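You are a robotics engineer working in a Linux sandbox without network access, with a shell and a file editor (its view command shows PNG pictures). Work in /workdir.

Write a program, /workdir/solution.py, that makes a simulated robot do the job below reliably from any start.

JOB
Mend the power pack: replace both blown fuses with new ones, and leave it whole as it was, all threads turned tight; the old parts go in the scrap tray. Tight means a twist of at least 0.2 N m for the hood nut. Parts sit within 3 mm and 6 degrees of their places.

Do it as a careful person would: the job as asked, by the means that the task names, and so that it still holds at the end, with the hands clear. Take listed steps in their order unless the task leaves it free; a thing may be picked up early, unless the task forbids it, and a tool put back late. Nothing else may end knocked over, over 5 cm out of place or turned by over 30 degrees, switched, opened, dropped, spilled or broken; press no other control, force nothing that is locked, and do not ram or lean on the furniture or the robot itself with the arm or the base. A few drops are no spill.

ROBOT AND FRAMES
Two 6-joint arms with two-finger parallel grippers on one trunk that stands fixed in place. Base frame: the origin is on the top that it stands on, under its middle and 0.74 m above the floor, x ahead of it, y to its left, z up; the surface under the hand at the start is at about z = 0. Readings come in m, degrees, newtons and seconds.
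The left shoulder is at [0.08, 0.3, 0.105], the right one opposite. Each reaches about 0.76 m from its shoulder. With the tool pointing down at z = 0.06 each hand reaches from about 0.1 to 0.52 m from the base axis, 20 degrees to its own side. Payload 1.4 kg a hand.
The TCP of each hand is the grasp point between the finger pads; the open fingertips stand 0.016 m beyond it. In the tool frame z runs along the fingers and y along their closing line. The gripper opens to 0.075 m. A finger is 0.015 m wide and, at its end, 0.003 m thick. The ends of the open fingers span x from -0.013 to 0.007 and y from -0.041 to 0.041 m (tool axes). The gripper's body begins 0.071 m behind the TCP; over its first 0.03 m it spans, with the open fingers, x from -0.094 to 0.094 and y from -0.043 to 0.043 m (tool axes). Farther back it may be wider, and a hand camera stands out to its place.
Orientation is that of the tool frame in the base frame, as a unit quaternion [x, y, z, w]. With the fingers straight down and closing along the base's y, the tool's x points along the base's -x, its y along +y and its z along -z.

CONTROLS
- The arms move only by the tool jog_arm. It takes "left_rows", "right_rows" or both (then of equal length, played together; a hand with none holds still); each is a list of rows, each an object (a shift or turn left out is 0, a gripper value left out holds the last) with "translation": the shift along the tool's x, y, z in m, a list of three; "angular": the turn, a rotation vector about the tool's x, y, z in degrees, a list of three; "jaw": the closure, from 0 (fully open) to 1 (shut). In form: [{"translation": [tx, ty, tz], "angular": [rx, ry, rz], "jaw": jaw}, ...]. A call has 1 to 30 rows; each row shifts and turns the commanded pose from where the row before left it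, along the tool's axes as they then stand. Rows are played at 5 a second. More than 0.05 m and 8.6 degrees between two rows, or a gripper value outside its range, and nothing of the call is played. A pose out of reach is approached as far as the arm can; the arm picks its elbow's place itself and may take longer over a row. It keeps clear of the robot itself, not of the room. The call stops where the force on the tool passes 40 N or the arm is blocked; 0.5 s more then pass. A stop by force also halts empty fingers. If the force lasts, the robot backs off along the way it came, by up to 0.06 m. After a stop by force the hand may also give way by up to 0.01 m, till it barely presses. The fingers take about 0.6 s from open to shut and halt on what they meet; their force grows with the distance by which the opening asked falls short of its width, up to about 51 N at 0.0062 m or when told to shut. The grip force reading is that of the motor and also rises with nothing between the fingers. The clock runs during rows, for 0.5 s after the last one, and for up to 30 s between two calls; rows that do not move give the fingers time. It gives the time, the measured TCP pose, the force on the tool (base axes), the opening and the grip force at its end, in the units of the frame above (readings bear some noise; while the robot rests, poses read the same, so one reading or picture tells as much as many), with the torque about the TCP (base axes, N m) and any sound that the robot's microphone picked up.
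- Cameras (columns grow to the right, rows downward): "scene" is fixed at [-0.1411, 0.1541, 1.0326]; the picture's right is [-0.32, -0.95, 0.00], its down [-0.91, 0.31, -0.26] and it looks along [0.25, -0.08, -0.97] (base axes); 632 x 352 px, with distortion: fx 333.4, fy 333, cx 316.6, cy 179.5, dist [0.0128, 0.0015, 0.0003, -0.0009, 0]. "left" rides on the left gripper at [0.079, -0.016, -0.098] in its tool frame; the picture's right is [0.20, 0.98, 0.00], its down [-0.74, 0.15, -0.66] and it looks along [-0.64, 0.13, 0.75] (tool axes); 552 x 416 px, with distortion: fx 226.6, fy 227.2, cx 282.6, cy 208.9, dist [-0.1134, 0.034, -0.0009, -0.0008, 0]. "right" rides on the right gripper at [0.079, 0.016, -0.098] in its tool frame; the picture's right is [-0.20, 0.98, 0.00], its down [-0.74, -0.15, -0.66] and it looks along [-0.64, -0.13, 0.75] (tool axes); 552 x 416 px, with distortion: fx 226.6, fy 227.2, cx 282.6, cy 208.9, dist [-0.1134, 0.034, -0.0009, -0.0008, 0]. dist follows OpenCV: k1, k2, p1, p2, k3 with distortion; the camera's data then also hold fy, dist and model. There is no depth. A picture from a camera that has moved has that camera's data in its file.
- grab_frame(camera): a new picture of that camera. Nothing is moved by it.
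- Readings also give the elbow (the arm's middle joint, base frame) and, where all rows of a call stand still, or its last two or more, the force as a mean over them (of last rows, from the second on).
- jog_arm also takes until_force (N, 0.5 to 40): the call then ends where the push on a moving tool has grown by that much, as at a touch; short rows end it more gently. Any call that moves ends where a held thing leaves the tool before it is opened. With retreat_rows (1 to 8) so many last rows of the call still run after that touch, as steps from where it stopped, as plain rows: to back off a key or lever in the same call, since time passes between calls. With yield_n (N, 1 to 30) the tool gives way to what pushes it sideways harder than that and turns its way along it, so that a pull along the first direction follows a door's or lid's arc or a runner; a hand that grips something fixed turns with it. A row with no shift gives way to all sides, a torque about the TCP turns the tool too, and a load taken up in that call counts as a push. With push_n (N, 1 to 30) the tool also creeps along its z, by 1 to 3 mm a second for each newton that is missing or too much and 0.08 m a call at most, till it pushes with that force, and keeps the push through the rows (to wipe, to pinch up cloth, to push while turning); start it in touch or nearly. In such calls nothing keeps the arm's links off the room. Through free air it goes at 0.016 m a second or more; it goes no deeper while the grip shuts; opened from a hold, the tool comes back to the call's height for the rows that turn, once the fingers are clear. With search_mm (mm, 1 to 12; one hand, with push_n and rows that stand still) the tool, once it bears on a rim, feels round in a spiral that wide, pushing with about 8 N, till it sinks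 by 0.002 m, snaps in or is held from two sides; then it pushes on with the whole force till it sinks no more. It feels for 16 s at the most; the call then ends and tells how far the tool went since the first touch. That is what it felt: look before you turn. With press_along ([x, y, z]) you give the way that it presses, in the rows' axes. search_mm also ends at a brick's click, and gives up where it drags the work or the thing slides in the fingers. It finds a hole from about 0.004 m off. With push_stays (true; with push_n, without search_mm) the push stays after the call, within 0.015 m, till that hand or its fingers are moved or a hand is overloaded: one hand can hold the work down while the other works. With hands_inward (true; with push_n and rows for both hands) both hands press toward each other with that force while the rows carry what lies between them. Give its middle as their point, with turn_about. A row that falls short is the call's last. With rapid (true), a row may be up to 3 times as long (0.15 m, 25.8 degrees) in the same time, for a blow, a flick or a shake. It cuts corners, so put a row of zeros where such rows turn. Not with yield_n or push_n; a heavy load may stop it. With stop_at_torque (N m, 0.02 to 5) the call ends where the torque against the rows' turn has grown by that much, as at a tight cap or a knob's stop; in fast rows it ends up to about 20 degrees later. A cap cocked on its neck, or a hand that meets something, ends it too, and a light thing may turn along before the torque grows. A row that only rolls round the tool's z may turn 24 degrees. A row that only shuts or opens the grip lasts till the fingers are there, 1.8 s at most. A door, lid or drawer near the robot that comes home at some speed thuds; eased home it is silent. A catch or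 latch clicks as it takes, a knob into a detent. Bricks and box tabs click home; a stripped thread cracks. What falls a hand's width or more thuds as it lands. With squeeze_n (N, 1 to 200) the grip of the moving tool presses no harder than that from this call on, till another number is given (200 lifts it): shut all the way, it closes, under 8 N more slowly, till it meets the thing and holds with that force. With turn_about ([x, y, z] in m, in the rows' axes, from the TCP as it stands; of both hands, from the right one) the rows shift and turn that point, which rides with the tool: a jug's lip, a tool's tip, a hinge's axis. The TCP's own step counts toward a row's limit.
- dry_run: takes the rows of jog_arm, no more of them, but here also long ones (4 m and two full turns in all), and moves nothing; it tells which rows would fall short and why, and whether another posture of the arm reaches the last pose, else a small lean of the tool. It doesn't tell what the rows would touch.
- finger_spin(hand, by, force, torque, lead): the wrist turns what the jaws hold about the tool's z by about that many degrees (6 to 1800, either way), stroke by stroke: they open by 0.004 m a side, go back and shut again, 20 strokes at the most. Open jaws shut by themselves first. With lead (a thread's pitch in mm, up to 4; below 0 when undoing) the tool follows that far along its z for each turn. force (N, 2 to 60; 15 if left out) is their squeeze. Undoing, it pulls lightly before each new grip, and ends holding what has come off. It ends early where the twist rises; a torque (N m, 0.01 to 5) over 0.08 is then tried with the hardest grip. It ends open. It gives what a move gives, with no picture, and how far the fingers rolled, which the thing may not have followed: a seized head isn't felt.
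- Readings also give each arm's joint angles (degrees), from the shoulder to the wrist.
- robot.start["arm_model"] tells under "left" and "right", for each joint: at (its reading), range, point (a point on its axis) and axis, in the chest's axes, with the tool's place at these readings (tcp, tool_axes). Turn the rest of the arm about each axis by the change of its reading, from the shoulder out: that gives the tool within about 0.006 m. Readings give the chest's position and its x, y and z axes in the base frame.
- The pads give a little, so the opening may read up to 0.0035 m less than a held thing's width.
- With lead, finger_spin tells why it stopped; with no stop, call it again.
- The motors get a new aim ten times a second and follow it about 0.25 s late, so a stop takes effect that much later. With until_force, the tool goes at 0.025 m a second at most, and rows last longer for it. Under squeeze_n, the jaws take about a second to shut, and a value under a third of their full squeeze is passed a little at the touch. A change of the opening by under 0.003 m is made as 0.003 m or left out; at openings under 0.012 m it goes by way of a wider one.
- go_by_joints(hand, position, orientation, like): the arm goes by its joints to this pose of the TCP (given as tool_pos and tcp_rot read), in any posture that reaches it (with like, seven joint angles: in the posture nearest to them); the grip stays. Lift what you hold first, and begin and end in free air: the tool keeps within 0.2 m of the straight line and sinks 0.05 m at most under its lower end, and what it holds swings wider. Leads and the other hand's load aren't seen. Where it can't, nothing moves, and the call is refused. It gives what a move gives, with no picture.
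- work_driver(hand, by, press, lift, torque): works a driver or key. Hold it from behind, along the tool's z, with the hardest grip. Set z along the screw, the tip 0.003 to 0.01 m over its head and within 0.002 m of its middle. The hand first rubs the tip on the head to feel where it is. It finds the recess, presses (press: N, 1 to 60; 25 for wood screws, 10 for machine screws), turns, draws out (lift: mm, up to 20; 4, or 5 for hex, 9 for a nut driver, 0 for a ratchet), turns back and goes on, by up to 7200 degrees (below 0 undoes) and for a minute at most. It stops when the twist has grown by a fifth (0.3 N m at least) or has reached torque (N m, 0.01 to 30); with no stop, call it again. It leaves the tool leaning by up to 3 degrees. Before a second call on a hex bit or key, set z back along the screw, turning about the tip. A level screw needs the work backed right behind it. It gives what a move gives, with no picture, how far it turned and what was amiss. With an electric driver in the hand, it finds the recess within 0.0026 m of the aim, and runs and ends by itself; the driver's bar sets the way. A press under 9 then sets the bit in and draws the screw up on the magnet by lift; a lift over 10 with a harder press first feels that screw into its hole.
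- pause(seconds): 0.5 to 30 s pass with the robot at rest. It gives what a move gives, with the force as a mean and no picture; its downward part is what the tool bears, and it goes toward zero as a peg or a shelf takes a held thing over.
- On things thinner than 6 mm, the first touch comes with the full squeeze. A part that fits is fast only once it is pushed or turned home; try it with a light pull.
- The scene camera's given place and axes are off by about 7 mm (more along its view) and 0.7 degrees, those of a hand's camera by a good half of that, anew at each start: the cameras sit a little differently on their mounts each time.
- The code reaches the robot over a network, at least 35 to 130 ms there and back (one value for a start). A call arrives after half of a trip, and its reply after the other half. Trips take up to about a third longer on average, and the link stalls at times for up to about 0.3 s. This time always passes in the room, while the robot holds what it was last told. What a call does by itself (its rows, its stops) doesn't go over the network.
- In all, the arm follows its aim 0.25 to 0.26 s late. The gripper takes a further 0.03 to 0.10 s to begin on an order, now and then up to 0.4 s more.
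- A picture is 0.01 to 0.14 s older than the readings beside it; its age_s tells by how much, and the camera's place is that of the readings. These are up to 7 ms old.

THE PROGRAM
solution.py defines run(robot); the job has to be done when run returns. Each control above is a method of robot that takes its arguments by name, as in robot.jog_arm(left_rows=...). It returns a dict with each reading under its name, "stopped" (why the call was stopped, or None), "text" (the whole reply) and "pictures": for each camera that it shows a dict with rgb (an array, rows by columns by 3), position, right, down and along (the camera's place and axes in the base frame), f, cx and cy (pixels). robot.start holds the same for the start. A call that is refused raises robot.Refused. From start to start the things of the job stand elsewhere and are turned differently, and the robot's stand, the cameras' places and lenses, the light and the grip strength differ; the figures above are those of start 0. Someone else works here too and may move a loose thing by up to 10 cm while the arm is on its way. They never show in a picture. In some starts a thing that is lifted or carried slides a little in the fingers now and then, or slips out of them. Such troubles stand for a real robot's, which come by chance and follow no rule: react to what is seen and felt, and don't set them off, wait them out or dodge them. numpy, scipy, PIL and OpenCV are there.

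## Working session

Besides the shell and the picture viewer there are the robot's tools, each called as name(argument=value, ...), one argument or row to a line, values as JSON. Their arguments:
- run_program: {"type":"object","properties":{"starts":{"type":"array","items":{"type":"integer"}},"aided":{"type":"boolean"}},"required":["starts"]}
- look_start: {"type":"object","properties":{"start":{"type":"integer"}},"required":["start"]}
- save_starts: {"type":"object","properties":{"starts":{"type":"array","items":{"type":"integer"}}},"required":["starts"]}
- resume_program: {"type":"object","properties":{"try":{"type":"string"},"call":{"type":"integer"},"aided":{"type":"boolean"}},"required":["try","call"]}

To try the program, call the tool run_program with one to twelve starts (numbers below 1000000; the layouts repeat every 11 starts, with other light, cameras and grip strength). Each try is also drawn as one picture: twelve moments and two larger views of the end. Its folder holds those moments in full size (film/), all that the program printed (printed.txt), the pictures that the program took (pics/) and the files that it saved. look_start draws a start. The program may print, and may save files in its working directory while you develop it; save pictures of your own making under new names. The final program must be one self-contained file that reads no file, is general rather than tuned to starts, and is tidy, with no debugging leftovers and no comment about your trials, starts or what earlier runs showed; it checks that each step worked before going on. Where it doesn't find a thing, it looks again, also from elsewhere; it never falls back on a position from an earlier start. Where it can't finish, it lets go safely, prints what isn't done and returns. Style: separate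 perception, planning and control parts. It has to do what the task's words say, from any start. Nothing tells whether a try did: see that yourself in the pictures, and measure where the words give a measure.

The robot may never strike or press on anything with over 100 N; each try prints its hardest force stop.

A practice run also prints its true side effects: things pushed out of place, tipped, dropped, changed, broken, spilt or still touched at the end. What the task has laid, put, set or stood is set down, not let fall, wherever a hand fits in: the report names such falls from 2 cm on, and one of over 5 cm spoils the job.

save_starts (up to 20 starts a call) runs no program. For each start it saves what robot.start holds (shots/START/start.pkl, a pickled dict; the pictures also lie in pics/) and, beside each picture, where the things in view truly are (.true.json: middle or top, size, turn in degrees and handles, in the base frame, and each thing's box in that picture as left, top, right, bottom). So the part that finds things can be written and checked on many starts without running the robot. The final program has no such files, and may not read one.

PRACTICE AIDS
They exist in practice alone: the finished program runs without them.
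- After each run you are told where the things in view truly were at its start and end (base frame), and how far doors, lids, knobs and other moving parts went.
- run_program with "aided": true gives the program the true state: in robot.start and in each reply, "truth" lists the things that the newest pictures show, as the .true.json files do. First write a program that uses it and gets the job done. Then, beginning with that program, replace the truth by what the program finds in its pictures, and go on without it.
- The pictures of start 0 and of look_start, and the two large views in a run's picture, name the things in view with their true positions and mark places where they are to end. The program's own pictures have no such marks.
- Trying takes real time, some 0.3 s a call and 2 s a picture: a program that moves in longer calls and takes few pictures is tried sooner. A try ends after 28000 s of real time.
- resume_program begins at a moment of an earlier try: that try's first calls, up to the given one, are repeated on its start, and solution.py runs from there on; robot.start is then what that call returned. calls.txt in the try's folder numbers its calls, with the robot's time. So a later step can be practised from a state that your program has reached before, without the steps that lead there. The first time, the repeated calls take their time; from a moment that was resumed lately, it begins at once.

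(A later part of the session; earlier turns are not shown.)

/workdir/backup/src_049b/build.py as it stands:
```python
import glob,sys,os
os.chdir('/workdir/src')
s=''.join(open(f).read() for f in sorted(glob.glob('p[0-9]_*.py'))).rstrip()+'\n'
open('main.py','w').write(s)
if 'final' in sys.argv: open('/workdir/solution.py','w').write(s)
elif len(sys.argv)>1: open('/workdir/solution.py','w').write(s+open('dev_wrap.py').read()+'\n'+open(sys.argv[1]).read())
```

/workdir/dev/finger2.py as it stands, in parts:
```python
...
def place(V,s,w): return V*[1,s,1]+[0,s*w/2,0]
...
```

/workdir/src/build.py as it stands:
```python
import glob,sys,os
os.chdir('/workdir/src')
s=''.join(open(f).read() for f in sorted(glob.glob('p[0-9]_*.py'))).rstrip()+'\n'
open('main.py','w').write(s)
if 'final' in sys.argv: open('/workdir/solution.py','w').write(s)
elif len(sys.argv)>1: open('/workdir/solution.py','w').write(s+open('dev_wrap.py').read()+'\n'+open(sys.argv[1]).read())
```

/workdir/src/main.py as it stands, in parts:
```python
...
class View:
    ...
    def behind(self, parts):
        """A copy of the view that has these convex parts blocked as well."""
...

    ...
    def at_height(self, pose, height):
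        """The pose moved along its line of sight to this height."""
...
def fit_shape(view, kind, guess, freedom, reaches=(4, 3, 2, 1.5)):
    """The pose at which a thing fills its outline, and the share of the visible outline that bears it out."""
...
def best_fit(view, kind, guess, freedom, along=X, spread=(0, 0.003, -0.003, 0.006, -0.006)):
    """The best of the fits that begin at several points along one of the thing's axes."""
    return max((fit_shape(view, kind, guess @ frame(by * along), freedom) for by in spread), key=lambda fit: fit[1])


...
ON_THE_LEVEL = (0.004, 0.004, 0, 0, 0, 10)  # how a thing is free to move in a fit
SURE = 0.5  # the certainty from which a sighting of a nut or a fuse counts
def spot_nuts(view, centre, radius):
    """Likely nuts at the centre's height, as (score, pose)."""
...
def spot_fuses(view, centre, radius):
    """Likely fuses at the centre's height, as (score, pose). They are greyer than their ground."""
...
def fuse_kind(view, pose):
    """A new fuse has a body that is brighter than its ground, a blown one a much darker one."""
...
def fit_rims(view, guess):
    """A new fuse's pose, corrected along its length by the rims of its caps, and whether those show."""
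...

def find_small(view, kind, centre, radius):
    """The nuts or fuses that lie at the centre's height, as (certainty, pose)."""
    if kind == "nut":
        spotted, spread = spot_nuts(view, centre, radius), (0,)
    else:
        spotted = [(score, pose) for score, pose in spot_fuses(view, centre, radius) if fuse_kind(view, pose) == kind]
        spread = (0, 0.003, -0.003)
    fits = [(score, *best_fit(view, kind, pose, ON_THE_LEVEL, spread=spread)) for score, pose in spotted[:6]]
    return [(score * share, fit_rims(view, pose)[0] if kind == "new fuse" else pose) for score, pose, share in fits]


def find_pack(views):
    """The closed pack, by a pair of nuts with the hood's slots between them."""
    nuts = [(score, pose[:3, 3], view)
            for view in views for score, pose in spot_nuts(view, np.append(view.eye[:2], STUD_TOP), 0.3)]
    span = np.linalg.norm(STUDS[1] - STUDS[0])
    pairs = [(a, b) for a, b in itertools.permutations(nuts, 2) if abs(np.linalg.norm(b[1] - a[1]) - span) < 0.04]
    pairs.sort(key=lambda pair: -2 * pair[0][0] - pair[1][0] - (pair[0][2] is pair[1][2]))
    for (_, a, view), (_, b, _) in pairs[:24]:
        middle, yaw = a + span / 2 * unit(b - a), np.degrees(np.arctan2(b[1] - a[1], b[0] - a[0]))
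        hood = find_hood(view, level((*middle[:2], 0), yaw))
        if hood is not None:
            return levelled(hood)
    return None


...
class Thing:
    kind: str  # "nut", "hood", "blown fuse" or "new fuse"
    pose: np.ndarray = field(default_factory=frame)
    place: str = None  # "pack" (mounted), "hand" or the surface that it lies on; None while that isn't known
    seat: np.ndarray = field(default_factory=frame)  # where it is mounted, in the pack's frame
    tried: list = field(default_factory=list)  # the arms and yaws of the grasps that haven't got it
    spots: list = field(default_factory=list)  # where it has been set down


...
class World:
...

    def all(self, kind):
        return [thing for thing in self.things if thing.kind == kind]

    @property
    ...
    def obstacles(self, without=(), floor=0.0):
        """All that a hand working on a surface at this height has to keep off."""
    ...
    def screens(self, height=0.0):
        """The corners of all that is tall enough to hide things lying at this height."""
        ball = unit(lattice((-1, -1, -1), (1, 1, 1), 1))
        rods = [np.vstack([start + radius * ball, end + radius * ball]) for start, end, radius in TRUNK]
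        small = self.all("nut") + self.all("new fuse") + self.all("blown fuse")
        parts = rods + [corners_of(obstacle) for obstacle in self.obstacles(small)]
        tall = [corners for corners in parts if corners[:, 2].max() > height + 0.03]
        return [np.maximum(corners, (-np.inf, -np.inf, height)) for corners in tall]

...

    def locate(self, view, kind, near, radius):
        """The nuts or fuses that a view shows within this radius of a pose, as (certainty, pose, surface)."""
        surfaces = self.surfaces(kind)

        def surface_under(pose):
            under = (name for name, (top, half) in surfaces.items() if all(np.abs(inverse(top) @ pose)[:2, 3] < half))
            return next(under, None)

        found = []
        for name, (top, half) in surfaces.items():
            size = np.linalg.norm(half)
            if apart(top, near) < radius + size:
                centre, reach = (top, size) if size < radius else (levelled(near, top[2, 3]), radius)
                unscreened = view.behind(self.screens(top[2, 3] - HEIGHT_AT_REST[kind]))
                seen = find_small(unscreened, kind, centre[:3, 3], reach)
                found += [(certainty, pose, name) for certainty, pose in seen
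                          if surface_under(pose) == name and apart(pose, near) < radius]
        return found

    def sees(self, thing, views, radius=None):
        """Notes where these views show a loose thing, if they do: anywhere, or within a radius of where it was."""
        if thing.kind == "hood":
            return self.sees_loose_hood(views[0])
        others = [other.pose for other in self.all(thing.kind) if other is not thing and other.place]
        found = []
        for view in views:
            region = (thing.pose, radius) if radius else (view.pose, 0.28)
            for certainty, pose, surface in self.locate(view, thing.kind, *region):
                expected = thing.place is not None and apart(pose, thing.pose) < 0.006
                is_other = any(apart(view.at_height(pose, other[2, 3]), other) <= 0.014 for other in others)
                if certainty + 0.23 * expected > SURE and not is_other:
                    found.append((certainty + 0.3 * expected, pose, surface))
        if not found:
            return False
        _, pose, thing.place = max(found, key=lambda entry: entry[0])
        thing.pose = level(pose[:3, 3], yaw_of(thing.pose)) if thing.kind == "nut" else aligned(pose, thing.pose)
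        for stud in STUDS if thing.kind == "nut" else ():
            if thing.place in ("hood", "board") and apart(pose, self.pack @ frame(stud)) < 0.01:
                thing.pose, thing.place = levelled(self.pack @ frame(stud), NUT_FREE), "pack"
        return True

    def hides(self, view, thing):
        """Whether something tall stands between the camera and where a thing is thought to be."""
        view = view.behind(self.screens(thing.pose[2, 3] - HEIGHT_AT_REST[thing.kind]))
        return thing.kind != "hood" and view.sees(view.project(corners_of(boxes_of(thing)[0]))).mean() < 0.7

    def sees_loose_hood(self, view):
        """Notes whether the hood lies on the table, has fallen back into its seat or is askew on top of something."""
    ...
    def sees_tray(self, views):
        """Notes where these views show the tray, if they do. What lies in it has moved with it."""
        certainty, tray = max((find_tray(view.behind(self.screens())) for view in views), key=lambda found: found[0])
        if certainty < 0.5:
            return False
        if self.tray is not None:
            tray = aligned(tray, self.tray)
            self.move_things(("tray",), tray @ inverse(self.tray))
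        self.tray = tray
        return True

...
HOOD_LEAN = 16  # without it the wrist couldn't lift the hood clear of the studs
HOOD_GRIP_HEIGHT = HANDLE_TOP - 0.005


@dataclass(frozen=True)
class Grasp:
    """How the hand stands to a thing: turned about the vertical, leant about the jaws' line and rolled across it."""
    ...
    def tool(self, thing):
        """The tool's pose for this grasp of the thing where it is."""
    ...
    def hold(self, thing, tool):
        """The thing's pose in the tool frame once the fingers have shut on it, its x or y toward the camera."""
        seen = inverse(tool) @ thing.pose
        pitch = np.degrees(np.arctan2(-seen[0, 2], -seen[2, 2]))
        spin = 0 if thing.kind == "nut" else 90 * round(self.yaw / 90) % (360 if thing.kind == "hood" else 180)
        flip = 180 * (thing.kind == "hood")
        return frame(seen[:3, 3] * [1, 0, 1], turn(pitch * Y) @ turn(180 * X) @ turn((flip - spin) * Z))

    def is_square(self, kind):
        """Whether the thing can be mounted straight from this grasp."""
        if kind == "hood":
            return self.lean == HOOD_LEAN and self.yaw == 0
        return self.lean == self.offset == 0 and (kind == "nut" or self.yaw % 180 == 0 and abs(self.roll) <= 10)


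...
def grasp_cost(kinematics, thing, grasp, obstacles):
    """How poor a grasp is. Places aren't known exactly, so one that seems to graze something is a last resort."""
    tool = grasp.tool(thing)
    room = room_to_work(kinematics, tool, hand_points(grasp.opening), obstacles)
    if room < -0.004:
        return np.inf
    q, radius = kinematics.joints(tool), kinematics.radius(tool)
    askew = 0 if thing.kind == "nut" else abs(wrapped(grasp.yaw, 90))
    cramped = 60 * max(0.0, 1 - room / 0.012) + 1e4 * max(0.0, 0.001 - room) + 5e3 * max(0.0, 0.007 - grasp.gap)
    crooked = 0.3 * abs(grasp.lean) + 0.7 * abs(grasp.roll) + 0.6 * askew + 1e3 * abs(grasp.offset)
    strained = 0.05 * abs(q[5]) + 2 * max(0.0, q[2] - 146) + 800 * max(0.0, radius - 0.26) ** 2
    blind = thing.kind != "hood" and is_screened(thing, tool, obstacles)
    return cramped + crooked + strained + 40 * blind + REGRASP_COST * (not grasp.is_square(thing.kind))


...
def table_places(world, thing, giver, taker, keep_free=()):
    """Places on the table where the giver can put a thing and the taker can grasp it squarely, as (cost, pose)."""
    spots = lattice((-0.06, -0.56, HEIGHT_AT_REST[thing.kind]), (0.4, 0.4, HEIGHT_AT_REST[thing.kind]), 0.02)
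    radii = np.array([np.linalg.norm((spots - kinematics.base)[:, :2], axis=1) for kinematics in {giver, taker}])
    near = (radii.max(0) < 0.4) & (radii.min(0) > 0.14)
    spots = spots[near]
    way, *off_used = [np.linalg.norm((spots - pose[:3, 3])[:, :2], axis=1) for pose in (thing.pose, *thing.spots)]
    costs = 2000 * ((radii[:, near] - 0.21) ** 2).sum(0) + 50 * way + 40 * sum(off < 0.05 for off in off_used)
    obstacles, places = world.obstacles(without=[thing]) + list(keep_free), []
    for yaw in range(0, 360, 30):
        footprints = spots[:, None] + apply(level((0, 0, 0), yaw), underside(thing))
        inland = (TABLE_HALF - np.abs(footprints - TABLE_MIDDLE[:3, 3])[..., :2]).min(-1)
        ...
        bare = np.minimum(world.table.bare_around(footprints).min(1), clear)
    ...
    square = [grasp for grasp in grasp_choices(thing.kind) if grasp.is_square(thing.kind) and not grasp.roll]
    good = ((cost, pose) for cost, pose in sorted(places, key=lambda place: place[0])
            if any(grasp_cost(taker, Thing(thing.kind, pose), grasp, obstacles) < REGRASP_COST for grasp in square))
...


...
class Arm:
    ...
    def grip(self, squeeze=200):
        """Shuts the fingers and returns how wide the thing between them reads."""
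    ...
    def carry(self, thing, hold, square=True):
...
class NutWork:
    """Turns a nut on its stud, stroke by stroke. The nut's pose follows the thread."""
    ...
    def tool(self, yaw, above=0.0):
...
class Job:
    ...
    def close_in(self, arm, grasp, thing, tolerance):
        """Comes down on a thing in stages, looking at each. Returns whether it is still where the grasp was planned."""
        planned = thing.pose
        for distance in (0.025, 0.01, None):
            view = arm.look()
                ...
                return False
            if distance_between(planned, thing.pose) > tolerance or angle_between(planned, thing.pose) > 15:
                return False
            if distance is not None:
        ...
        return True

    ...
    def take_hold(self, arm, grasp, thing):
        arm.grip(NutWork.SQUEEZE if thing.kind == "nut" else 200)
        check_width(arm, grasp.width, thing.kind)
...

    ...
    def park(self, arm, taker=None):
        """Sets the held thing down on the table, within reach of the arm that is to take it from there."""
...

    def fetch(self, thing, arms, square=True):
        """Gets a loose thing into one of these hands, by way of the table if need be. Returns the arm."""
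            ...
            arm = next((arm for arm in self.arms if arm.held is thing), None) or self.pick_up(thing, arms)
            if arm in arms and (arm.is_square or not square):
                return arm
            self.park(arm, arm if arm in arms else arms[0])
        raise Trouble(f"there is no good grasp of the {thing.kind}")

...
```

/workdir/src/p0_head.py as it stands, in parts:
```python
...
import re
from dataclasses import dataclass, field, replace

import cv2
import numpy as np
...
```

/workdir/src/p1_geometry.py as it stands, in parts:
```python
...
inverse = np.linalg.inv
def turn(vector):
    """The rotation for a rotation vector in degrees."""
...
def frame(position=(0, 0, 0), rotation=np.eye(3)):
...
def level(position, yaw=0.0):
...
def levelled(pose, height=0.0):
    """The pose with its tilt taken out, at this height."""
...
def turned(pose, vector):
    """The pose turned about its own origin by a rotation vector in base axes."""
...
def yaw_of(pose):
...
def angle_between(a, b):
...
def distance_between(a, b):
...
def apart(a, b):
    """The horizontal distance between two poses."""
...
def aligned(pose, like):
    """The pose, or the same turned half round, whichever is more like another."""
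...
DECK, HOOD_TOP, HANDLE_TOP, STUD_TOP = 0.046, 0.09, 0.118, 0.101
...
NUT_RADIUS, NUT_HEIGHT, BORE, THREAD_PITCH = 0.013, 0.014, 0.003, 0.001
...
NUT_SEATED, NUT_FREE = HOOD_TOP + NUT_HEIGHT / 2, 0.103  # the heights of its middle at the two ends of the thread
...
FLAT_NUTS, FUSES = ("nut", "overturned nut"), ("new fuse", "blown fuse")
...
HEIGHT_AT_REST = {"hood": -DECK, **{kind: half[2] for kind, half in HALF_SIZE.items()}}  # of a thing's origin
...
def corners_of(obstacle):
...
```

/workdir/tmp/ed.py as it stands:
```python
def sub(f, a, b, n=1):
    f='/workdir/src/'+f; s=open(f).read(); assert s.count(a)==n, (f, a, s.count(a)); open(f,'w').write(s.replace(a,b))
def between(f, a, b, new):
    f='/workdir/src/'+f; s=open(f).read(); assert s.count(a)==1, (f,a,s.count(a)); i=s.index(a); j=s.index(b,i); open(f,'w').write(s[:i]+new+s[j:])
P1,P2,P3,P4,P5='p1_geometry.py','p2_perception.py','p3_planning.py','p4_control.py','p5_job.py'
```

```bash
cd /workdir && cat > tmp/e_nut3.py <<'EOF'
from ed import *
between(P2, '''def find_small(''', '''

def find_pack''', '''def find_fuses(view, kind, centre, radius):
    """The fuses of this kind that lie at the centre's height, as (certainty, pose, kind)."""
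    spotted = [(score, pose) for score, pose in spot_fuses(view, centre, radius) if fuse_kind(view, pose) == kind]
    fits = [(score, *best_fit(view, kind, pose, ON_THE_LEVEL, spread=(0, 0.003, -0.003))) for score, pose in spotted[:6]]
    return [(score * share, fit_rims(view, pose)[0] if kind == "new fuse" else pose, kind) for score, pose, share in fits]


def fit_on_edge(view, guess):
    """The best fit of a nut that stands on its edge, whichever way it faces."""
    fit = functools.partial(fit_shape, view, "nut on edge", freedom=ON_THE_LEVEL)
    rough = sorted((fit(turned(guess, yaw * Z), reaches=(4, 3)) for yaw in range(0, 360, 30)), key=itemgetter(1))
    return max((fit(pose, reaches=(2, 1.5)) for pose, _ in rough[-4:]), key=itemgetter(1))


def find_nuts(view, kind, centre, radius):
    """The nuts on the surface where one of this kind would be at the centre, as (certainty, pose, how it may lie)."""
    found, surface = [], centre[2] - HEIGHT_AT_REST[kind]
    for score, spot in spot_nuts(view, centre, radius)[:6]:
        for lie in FLAT_NUTS:
            pose, share = fit_shape(view, lie, view.at_height(spot, surface + HEIGHT_AT_REST[lie]), ON_THE_LEVEL)
            found.append((score * share, pose, lie))
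        pose, share = fit_on_edge(view, view.at_height(spot, surface + NUT_RADIUS))
        found.append((share - 0.15, pose, "nut on edge"))
    return found
''')
sub('p0_head.py', '''from dataclasses import dataclass, field, replace
''', '''from dataclasses import dataclass, field, replace
from operator import itemgetter
''')
sub(P2, '''key=lambda fit: fit[1])''', '''key=itemgetter(1))''')
sub(P2, '''key=lambda found: found[0])''', '''key=itemgetter(0))''')
sub(P5, '''key=lambda found: found[0])''', '''key=itemgetter(0))''')
sub(P3, '''key=lambda entry: entry[0])''', '''key=itemgetter(0))''')
sub(P3, '''key=lambda place: place[0])''', '''key=itemgetter(0))''')
sub(P2, '''    kind: str  # "nut", "hood", "blown fuse" or "new fuse"
''', '''    kind: str  # "hood", or one of NUTS or FUSES
''')
sub(P2, '''    def all(self, kind):
        return [thing for thing in self.things if thing.kind == kind]
''', '''    def all(self, *kinds):
        return [thing for thing in self.things if thing.kind in kinds]
''')
sub(P2, '''        small = self.all("nut") + self.all("new fuse") + self.all("blown fuse")
        parts = rods + [corners_of(obstacle) for obstacle in self.obstacles(small)]
''', '''        parts = rods + [corners_of(obstacle) for obstacle in self.obstacles(without=self.all(*NUTS, *FUSES))]
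''')
between(P2, '''    def locate(self''', '''    def hides(self''', '''    def locate(self, view, kind, near, radius):
        """The nuts or fuses that a view shows within this radius of a pose, as (certainty, pose, kind, surface)."""
        surfaces, find = self.surfaces(kind), find_nuts if kind in NUTS else find_fuses

        def surface_under(pose):
            under = (name for name, (top, half) in surfaces.items() if all(np.abs(inverse(top) @ pose)[:2, 3] < half))
            return next(under, None)

        found = []
        for name, (top, half) in surfaces.items():
            size = np.linalg.norm(half)
            if apart(top, near) < radius + size:
                centre, reach = (top, size) if size < radius else (levelled(near, top[2, 3]), radius)
                unscreened = view.behind(self.screens(top[2, 3] - HEIGHT_AT_REST[kind]))
                found += [(*seen, name) for seen in find(unscreened, kind, centre[:3, 3], reach)
                          if surface_under(seen[1]) == name and apart(seen[1], near) < radius]
        return found

    def sees(self, thing, views, radius=None):
        """Notes where these views show a loose thing, if they do: anywhere, or within a radius of where it was."""
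        if thing.kind == "hood":
            return self.sees_loose_hood(views[0])
        alike = self.all(*NUTS) if thing.kind in NUTS else self.all(thing.kind)
        others = [other.pose for other in alike if other is not thing and other.place]
        found = []
        for view in views:
            region = (thing.pose, radius) if radius else (view.pose, 0.28)
            for certainty, pose, kind, surface in self.locate(view, thing.kind, *region):
                expected = thing.place is not None and apart(pose, thing.pose) < 0.006
                is_other = any(apart(view.at_height(pose, other[2, 3]), other) <= 0.014 for other in others)
                if certainty + 0.23 * (expected and kind == thing.kind) > SURE and not is_other:
                    found.append((certainty + 0.3 * expected + 0.08 * (kind == thing.kind), pose, kind, surface))
        if found:
            self.note(thing, *max(found, key=itemgetter(0))[1:])
        return bool(found)

    def note(self, thing, pose, kind, surface):
        """Takes a sighting of a nut or a fuse over. A nut may have fallen back onto a stud."""
        if kind in FUSES:
            pose = aligned(pose, thing.pose)
        elif kind in FLAT_NUTS:
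            pose = level(pose[:3, 3], yaw_of(thing.pose))
        thing.pose, thing.kind, thing.place = pose, kind, surface
        for stud in STUDS if kind in NUTS and surface in ("hood", "board") else ():
            if apart(pose, self.pack @ frame(stud)) < 0.01:
                thing.pose, thing.kind, thing.place = levelled(self.pack @ frame(stud), NUT_FREE), "nut", "pack"

''')
# ---- planning
sub(P3, '''        spin = 0 if thing.kind == "nut" else 90 * round(self.yaw / 90) % (360 if thing.kind == "hood" else 180)
        flip = 180 * (thing.kind == "hood")
        return frame(seen[:3, 3] * [1, 0, 1], turn(pitch * Y) @ turn(180 * X) @ turn((flip - spin) * Z))
''', '''        yaw = 90 * round(self.yaw / 90)
        spin = 0 if thing.kind in FLAT_NUTS else -(yaw % 180) if thing.kind in FUSES else 180 - yaw
        return frame(seen[:3, 3] * [1, 0, 1], turn(pitch * Y) @ turn(180 * X) @ turn(spin * Z))
''')
sub(P3, '''"""The thing's pose in the tool frame once the fingers have shut on it, its x or y toward the camera."""''',
 '''"""The thing's pose in the tool frame once the fingers have shut on it and squared it up."""''')
sub(P3, '''        """Whether the thing can be mounted straight from this grasp."""
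        if kind == "hood":
            return self.lean == HOOD_LEAN and self.yaw == 0
''', '''        """Whether the thing can be mounted straight from this grasp, or a nut that lies wrong be turned."""
        if kind == "hood":
            return self.lean == HOOD_LEAN and self.yaw == 0
        if kind in NUTS[1:]:
            return self.lean == TURNING_LEANS[0] and (kind in FLAT_NUTS or self.yaw == 0)
''')
sub(P3, '''HOOD_GRIP_HEIGHT = HANDLE_TOP - 0.005
''', '''HOOD_GRIP_HEIGHT = HANDLE_TOP - 0.005
TURNING_LEANS = (-30, 45)  # as far as the table lets the hand lean; a nut tips the rest of a quarter turn by itself
''')
sub(P3, '''    if kind == "nut":
        return [Grasp(2 * NUT_RADIUS, 0.008, yaw, lean) for yaw in range(0, 360, 20) for lean in leans]
''', '''    if kind in FLAT_NUTS:
        return [Grasp(2 * NUT_RADIUS, 0.008, yaw, lean) for yaw in range(0, 360, 20) for lean in leans]
    if kind == "nut on edge":
        return [Grasp(NUT_HEIGHT if yaw % 180 else 2 * NUT_RADIUS, 0.008, yaw, lean)
                for yaw in range(0, 360, 90) for lean in leans]
''')
sub(P3, '''askew = 0 if thing.kind == "nut" else''', '''askew = 0 if thing.kind in FLAT_NUTS else''')
# ---- job
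sub(P5, '''        planned = thing.pose
''', '''        planned, kind = thing.pose, thing.kind
''')
sub(P5, '''            if distance_between(planned, thing.pose) > tolerance or angle_between(planned, thing.pose) > 15:
''', '''            moved = distance_between(planned, thing.pose) > tolerance or angle_between(planned, thing.pose) > 15
            if moved or thing.kind != kind:
''')
sub(P5, '''arm.grip(NutWork.SQUEEZE if thing.kind == "nut" else 200)''', '''arm.grip(NutWork.SQUEEZE if thing.kind in NUTS else 200)''')
sub(P5, '''            if arm in arms and (arm.is_square or not square):
                return arm
            self.park(arm, arm if arm in arms else arms[0])
''', '''            if arm.is_square and thing.kind in NUTS[1:]:
                self.turn_nut(arm)
            elif arm in arms and (arm.is_square or not square):
                return arm
            else:
                self.park(arm, arm if arm in arms else arms[0])
''')
sub(P5, '''    def fetch(self''', '''    def turn_nut(self, arm):
        """Sets the held nut down with the hand leant the other way, a quarter turn nearer to upright."""
        nut = arm.held
        nut.kind = NUTS[NUTS.index(nut.kind) - 1]
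        leant = Grasp(2 * NUT_RADIUS, 0, 0, TURNING_LEANS[1]).tool(Thing(nut.kind))
        arm.carry(nut, frame(arm.hold[:3, 3], leant[:3, :3].T), square=False)
        self.park(arm)

    def fetch(self''')
EOF
PYTHONPATH=/workdir/tmp python3 tmp/e_nut3.py && cd src && python3 build.py && python3 /workdir/tmp/unused.py; grep -n '"nut"' p[0-9]*.py; awk 'length > 120 {print FILENAME":"FNR": "$0}' p[0-9]_*.py; cat x_nut.py
```

```text
unused: ['run']
attrs []
undefined set()
p1_geometry.py:189:NUTS = ("nut", "nut on edge", "overturned nut")
p1_geometry.py:190:FLAT_NUTS, FUSES = ("nut", "overturned nut"), ("new fuse", "blown fuse")
p1_geometry.py:208:SHAPES = {"nut": [cylinder(0.0127, NUT_HEIGHT / 2), cylinder(BORE, NUT_HEIGHT / 2)],
p2_perception.py:684:                thing.pose, thing.kind, thing.place = levelled(self.pack @ frame(stud), NUT_FREE), "nut", "pack"
p3_planning.py:218:        return self.lean == self.offset == 0 and (kind == "nut" or self.yaw % 180 == 0 and abs(self.roll) <= 10)
p4_control.py:231:        check_width(self.arm, 2 * NUT_RADIUS, "nut")
p5_job.py:17:        self.nuts, self.blown, self.new = ([Thing(kind), Thing(kind)] for kind in ("nut", "blown fuse", "new fuse"))
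p5_job.py:362:        pose, share = fit_shape(view, "nut", pack @ inverse(self.world.pack) @ nut.pose, ON_THE_LEVEL)
p2_perception.py:516:     fits = [(score, *best_fit(view, kind, pose, ON_THE_LEVEL, spread=(0, 0.003, -0.003))) for score, pose in spotted[:6]]
p2_perception.py:517:     return [(score * share, fit_rims(view, pose)[0] if kind == "new fuse" else pose, kind) for score, pose, share in fits]
exec(open('/workdir/src/x_job.py').read().replace("RESUME = None","RESUME = '%s'" % glob.glob('/workdir/runs/040_start8/step3_*.p')[0]))


def undo(self):
    arm = self.arm
    def say(tag):
        r = arm.robot.last
        s = arm.side
        _print(tag, "yaw %.1f lag %.1f Tz %.2f g %.0f" % (self.yaw, arm.twist(), r[s + "_ft_torque"][2], r[s + "_grasp_force"]), r.get("heard", ""))
    def truth():
        arm.look()
        _print("   truth", [(o["centre"], o["yaw"]) for o in TRUTH[0] if "nut" in o["name"] and "centre" in o])
    mid = (self.low + self.high) / 2
    self.regrip(mid, 200); say("grip"); truth()
    start = self.yaw
    for k in range(1, 16):
        arm.press(self.tool(start + 2 * k)); say("undo %d" % (2 * k))
    arm.press(self.tool(start + 60)); say("undo 60"); truth()
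    for k in list(range(50, 20, -10)) + list(range(20, -90, -3)):
        arm.press(self.tool(start + k)); say("do %d" % k)
        if k % 15 == 5 and k < 10: truth()
        if arm.heard("crack"): break
    truth()
    raise RuntimeError("end")


NutWork.undo = undo
```

```bash
cd /workdir/src; ls; wc -l p*.py; cat p0_head.py p1_geometry.py
```

```text
build.py
dev_wrap.py
main.py
p0_head.py
p1_geometry.py
p2_perception.py
p3_planning.py
p4_control.py
p5_job.py
rs.sh
x_dry.py
x_fuse.py
x_job.py
x_nut.py
x_survey.py
x_t.py
    20 p0_head.py
   278 p1_geometry.py
   751 p2_perception.py
   378 p3_planning.py
   370 p4_control.py
   517 p5_job.py
  2314 total
"""Mends the power pack: both blown fuses go to the scrap tray, two new ones go in,
and the hood is put back and screwed tight.

Lengths are in metres and angles in degrees. A pose is a 4 x 4 matrix in the base frame.
The file has five parts: geometry, perception, planning, control and the job itself.
"""
import copy
import functools
import itertools
import re
from dataclasses import dataclass, field, replace
from operator import itemgetter

import cv2
import numpy as np
from scipy.ndimage import map_coordinates
from scipy.optimize import least_squares
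from scipy.spatial import ConvexHull
from scipy.spatial.transform import Rotation

# ======================================================================================
# Geometry: frames, the arms' kinematics and the shapes of the things
# ======================================================================================

X, Y, Z = np.eye(3)
FINGERS_DOWN = np.diag([-1.0, 1.0, -1.0])
HALF_TURN = np.diag([-1.0, -1.0, 1.0, 1.0])
inverse = np.linalg.inv


def turn(vector):
    """The rotation for a rotation vector in degrees."""
    return cv2.Rodrigues(np.radians(np.asarray(vector, float)))[0]


def turn_between(start, end):
    """The rotation vector (base axes) that turns one pose into another."""
    return Rotation.from_matrix(end[:3, :3] @ start[:3, :3].T).as_rotvec(degrees=True)


def frame(position=(0, 0, 0), rotation=np.eye(3)):
    pose = np.eye(4)
    pose[:3, :3], pose[:3, 3] = rotation, position
    return pose


def level(position, yaw=0.0):
    return frame(position, turn(yaw * Z))


def levelled(pose, height=0.0):
    """The pose with its tilt taken out, at this height."""
    return level((*pose[:2, 3], height), yaw_of(pose))


def pointing_down(position, yaw):
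    """A tool pose; at yaw 0 the hand's camera is on the side toward -x."""
    return frame(position, turn(yaw * Z) @ FINGERS_DOWN)


def shifted(pose, by):
    return frame(pose[:3, 3] + by, pose[:3, :3])


def turned(pose, vector):
    """The pose turned about its own origin by a rotation vector in base axes."""
    return frame(pose[:3, 3], turn(vector) @ pose[:3, :3])


def apply(pose, points):
    return np.asarray(points, float) @ pose[:3, :3].T + pose[:3, 3]


def yaw_of(pose):
    return np.degrees(np.arctan2(pose[1, 0], pose[0, 0]))


def tilt_of(pose):
    return np.degrees(np.arccos(np.clip(pose[2, 2], -1, 1)))


def angle_between(a, b):
    return np.linalg.norm(turn_between(a, b))


def distance_between(a, b):
    return np.linalg.norm(a[:3, 3] - b[:3, 3])


def apart(a, b):
    """The horizontal distance between two poses."""
    return np.linalg.norm(a[:2, 3] - b[:2, 3])


def wrapped(degrees, period=360):
    return (degrees + period / 2) % period - period / 2


def aligned(pose, like):
    """The pose, or the same turned half round, whichever is more like another."""
    return pose if pose[:2, 0] @ like[:2, 0] >= 0 else pose @ HALF_TURN


def unit(vectors):
    return vectors / np.maximum(np.linalg.norm(vectors, axis=-1, keepdims=True), 1e-12)


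def heading(degrees):
    return turn(degrees * Z) @ X


def lattice(low, high, step):
    """Points that fill a box, at most a step apart."""
    counts = np.ceil(np.subtract(high, low) / step - 1e-6).astype(int) + 1
    return np.array(list(itertools.product(*(np.linspace(*axis) for axis in zip(low, high, counts)))))


def straight_line(start, end, step, turn_step=7.0):
    """Evenly spaced poses from just after start up to end."""
    shift, rotation = end[:3, 3] - start[:3, 3], turn_between(start, end)
    count = int(np.ceil(max(np.linalg.norm(shift) / step, np.linalg.norm(rotation) / turn_step, 1)))
    return [turned(shifted(start, shift * t), rotation * t) for t in np.arange(1, count + 1) / count]


class Kinematics:
    """One arm. Its true joint angles are the motors' readings plus `offsets`."""

    LIMITS = np.array([[-148, 173], [-88, 118], [2, 175], [-88, 88], [2, 178], [-118, 118]], float)
    UPPER_ARM, FOREARM, WRIST, TOOL = 0.264, (0.245, 0, 0.06), 0.074, np.array([0.044, 0, 0.1663])

    def __init__(self, side):
        self.sign = 1 if side == "left" else -1
        self.base = np.array([0.06, 0.3 * self.sign, 0.105])
        self.offsets = np.zeros(6)

    def skeleton(self, q):
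        """The shoulder, the elbow, the wrist's frame (x pointing outward) and the tool's pose."""
        plane = turn(-self.sign * q[0] * Z)
        shoulder = self.base + plane @ (0.02 * X)
        elbow = shoulder + plane @ turn(q[1] * Y) @ (self.UPPER_ARM * Z)
        pitched = plane @ turn((q[1] + q[2] + q[3] - 180) * Y)
        wrist = elbow + plane @ turn((q[1] + q[2] - 90) * Y) @ self.FOREARM - pitched @ (self.WRIST * Z)
        rotation = pitched @ turn(self.sign * (q[4] - 90) * X) @ turn(self.sign * q[5] * Z) @ FINGERS_DOWN
        return shoulder, elbow, frame(wrist, pitched), frame(wrist + rotation @ self.TOOL, rotation)

    def forward(self, q):
        return self.skeleton(q)[3]

    def joints(self, pose):
        """The joint angles for a pose; where it is too far, those of the stretched arm, off limits."""
        wrist = pose[:3, 3] - pose[:3, :3] @ self.TOOL - self.base
        bearing = np.degrees(np.arctan2(wrist[1], wrist[0]))
        hand = turn(-bearing * Z) @ pose[:3, :3] @ FINGERS_DOWN
        pitch = np.arctan2(hand[0, 2], hand[2, 2])
        roll = -np.arcsin(np.clip(hand[1, 2], -1, 1))
        spin = np.arctan2(hand[1, 0], hand[1, 1])
        out = np.hypot(wrist[0], wrist[1]) - 0.02 + self.WRIST * np.sin(pitch)
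        up = wrist[2] + self.WRIST * np.cos(pitch)
        upper, fore = self.UPPER_ARM, np.linalg.norm(self.FOREARM)
        cosine = (out ** 2 + up ** 2 - upper ** 2 - fore ** 2) / (2 * upper * fore)
        if abs(cosine) > 0.98:
            return np.full(6, 999.0)
        bend = np.arccos(cosine)
        shoulder = np.arctan2(out, up) - np.arctan2(fore * np.sin(bend), upper + fore * cosine)
        elbow = bend + np.arctan2(self.FOREARM[2], self.FOREARM[0])
        return np.degrees([-self.sign * np.radians(bearing), shoulder, elbow, pitch + np.pi - shoulder - elbow,
                           self.sign * roll + np.pi / 2, self.sign * spin])

    def true_pose(self, read):
        return self.forward(self.joints(read) + self.offsets)

    def read_pose(self, true):
        return self.forward(self.joints(true) - self.offsets)

    def slack(self, true):
        """How far the nearest joint is from its limit with the tool at this pose."""
        q = self.joints(true) - self.offsets
        return min((q - self.LIMITS[:, 0]).min(), (self.LIMITS[:, 1] - q).min())

    def bearing(self, pose):
        return np.degrees(np.arctan2(pose[1, 3] - self.base[1], pose[0, 3] - self.base[0]))

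    def radius(self, pose):
        return np.linalg.norm(pose[:2, 3] - self.base[:2])

    def polar(self, radius, bearing, height):
        return np.append((self.base + radius * heading(bearing))[:2], height)


# The pack's frame lies on the table under its middle, with x along it and y toward its back.
# The hood's frame has the same origin while the hood is on.
PACK_HALF = np.array([0.09, 0.06])
DECK, HOOD_TOP, HANDLE_TOP, STUD_TOP = 0.046, 0.09, 0.118, 0.101
BOARD_HALF = np.array([0.082, 0.052])
STUDS = [np.array([x, 0, STUD_TOP]) for x in (-0.072, 0.072)]
HOLDERS = [np.array([x, -0.028, 0.0615]) for x in (-0.029, 0.029)]  # the middles of seated fuses
SLOT_PITCH, SLOT_WIDTH, SLOT_SPAN, SLOTS = 0.008, 0.00236, (0.024, 0.050), 13
NUT_RADIUS, NUT_HEIGHT, BORE, THREAD_PITCH = 0.013, 0.014, 0.003, 0.001
COLLAR_RADIUS, COLLAR_HEIGHT = 0.008, 0.005  # under the nut's knurled disc
NUT_SEATED, NUT_FREE = HOOD_TOP + NUT_HEIGHT / 2, 0.103  # the heights of its middle at the two ends of the thread
FUSE_RADIUS, FUSE_LENGTH = 0.005, 0.038
TRAY_HALF, TRAY_FLOOR, TRAY_RIM = np.array([0.065, 0.05]), 0.004, 0.022
REST_HALF, REST_BASE, REST_TOP = np.array([0.03, 0.045]), 0.01, 0.022
CRADLES = [np.array([x, y, 0]) for x in (-0.015, 0.015) for y in (-0.024, 0.024)]  # on the fuse rest
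LEAFLET_WIDTH, LEAFLET_LEAN, LEAFLET_LENGTH = 0.42, 33.0, 0.32
HANDLE_WIDTH = 0.015
# A dropped nut may lie with its collar up, or stand on its edge with the collar toward its -x.
# Each quarter turn brings it one place nearer to the head of this list.
NUTS = ("nut", "nut on edge", "overturned nut")
FLAT_NUTS, FUSES = ("nut", "overturned nut"), ("new fuse", "blown fuse")
HALF_SIZE = {"nut on edge": (NUT_HEIGHT / 2, NUT_RADIUS, NUT_RADIUS),
             **dict.fromkeys(FLAT_NUTS, (NUT_RADIUS, NUT_RADIUS, NUT_HEIGHT / 2)),
             **dict.fromkeys(FUSES, (FUSE_LENGTH / 2, FUSE_RADIUS, FUSE_RADIUS))}
HEIGHT_AT_REST = {"hood": -DECK, **{kind: half[2] for kind, half in HALF_SIZE.items()}}  # of a thing's origin
FINGERTIP = 0.0156  # beyond the TCP
CAMERA = np.array([0.079, 0, -0.098])  # about where it is in the tool frame


def cylinder(radius, *heights):
    """Points on level circles about the z axis."""
    return np.array([radius * heading(angle) + height * Z for height in heights for angle in range(0, 360, 12)])


FUSE_SHAPE = [cylinder(FUSE_RADIUS, -FUSE_LENGTH / 2, FUSE_LENGTH / 2)[:, ::-1]]
TRAY_SHAPE = [np.vstack([corner + cylinder(0.008, 0, TRAY_RIM)
                         for corner in lattice((*0.008 - TRAY_HALF, 0), (*TRAY_HALF - 0.008, 0), 1)])]
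SHOULDER = COLLAR_HEIGHT - NUT_HEIGHT / 2  # where disc and collar meet
SHAPES = {"nut": [cylinder(0.0127, NUT_HEIGHT / 2), cylinder(BORE, NUT_HEIGHT / 2)],
          "overturned nut": [cylinder(0.0127, -SHOULDER), cylinder(BORE, NUT_HEIGHT / 2)],
          "nut on edge": [cylinder(0.0127, SHOULDER, NUT_HEIGHT / 2)[:, ::-1],
                          cylinder(COLLAR_RADIUS, -NUT_HEIGHT / 2, SHOULDER)[:, ::-1]],
          "stud": [cylinder(BORE, HOOD_TOP - STUD_TOP, 0)], "tray": TRAY_SHAPE, **dict.fromkeys(FUSES, FUSE_SHAPE)}


def finger_outline(z, opening):
    """The corners of the cross-section of the finger on the +y side, at this tool z."""
    far = max(-0.005 - 0.92 * (FINGERTIP - z), -0.051)
    thickness = np.interp(z, [-0.05, -0.014, FINGERTIP], [0.0238, 0.00855, 0.0025])
    inner = opening / 2
    return np.array([[0.0067, inner, z], [0.0067, inner + thickness, z],
                     [far, inner + max(thickness / 2, 0.0025), z], [far, inner, z]])


def hand_parts(opening):
    """The hand as convex parts, each given by its corners in the tool frame."""
    heights = (FINGERTIP, -0.014, -0.035, -0.05, -0.065)
    fingers = [np.vstack([finger_outline(a, opening), finger_outline(b, opening)]) * [1, side, 1]
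               for side in (1, -1) for a, b in zip(heights, heights[1:])]
    half = max(0.045, opening / 2 + 0.024)
    return fingers + [np.array(list(itertools.product((-0.094, 0.008), (-half, half), (-0.053, -0.14))))]


def box(pose, low, high):
    """An obstacle between two corners of a frame, as (inverse pose of its middle, half size)."""
    low, high = np.asarray(low, float), np.asarray(high, float)
    return inverse(pose @ frame((low + high) / 2)), (high - low) / 2


def block(pose, half, bottom, top):
    return box(pose, (-half[0], -half[1], bottom), (half[0], half[1], top))


def corners_of(obstacle):
    to_box, half = obstacle
    return apply(inverse(to_box), lattice(-half, half, 1.0))


def boxes_of(thing):
    if thing.kind == "hood":
        return [block(thing.pose, PACK_HALF, DECK, HOOD_TOP), block(thing.pose, (0.032, 0.008), HOOD_TOP, HANDLE_TOP)]
    return [(inverse(thing.pose), np.array(HALF_SIZE[thing.kind]))]


def distances_to(points, obstacles):
    """For each obstacle, each point's distance from it; below zero inside it."""
    beyond = np.array([np.abs(apply(to_box, points)) - half for to_box, half in obstacles])
    return np.linalg.norm(np.maximum(beyond, 0), axis=-1) + np.minimum(beyond.max(-1), 0)


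def distance_to(points, obstacles):
    return distances_to(points, obstacles).min(0)


def distance_to_rod(points, start, end, radius):
    offsets, rod = points - start, np.subtract(end, start)
    share = np.clip((offsets * rod).sum(-1) / (rod * rod).sum(-1), 0, 1)
    return np.linalg.norm(offsets - share[..., None] * rod, axis=-1) - radius


# The robot's own work place: its table, the bench to the left of that, the wall to the right and the arms' foot plates.
TABLE_MIDDLE, TABLE_HALF = frame((0.3, -0.078, 0)), np.array([0.4, 0.508])
TABLE = block(TABLE_MIDDLE, TABLE_HALF, -0.1, 0)
FURNITURE = [box(frame(), (-0.2, 0.435, -0.1), (0.8, 0.8, 0.145)), box(frame(), (-0.2, -0.8, -0.1), (0.8, -0.595, 0.6))]
FOOT_PLATES = [block(frame((0.06, y, 0)), (0.04, 0.104), -0.01, 0.008) for y in (0.3, -0.3)]
TRUNK = [((0, 0, -0.05), (0, 0, 0.03), 0.05), ((0, 0, 0), (0, 0, 0.075), 0.035), ((0, 0, 0.09), (-0.14, 0, 0.5), 0.018),
         ((0.06, 0.3, 0), (0.06, 0.3, 0.1), 0.04), ((0.06, -0.3, 0), (0.06, -0.3, 0.1), 0.04)]  # rods: ends and radius
```

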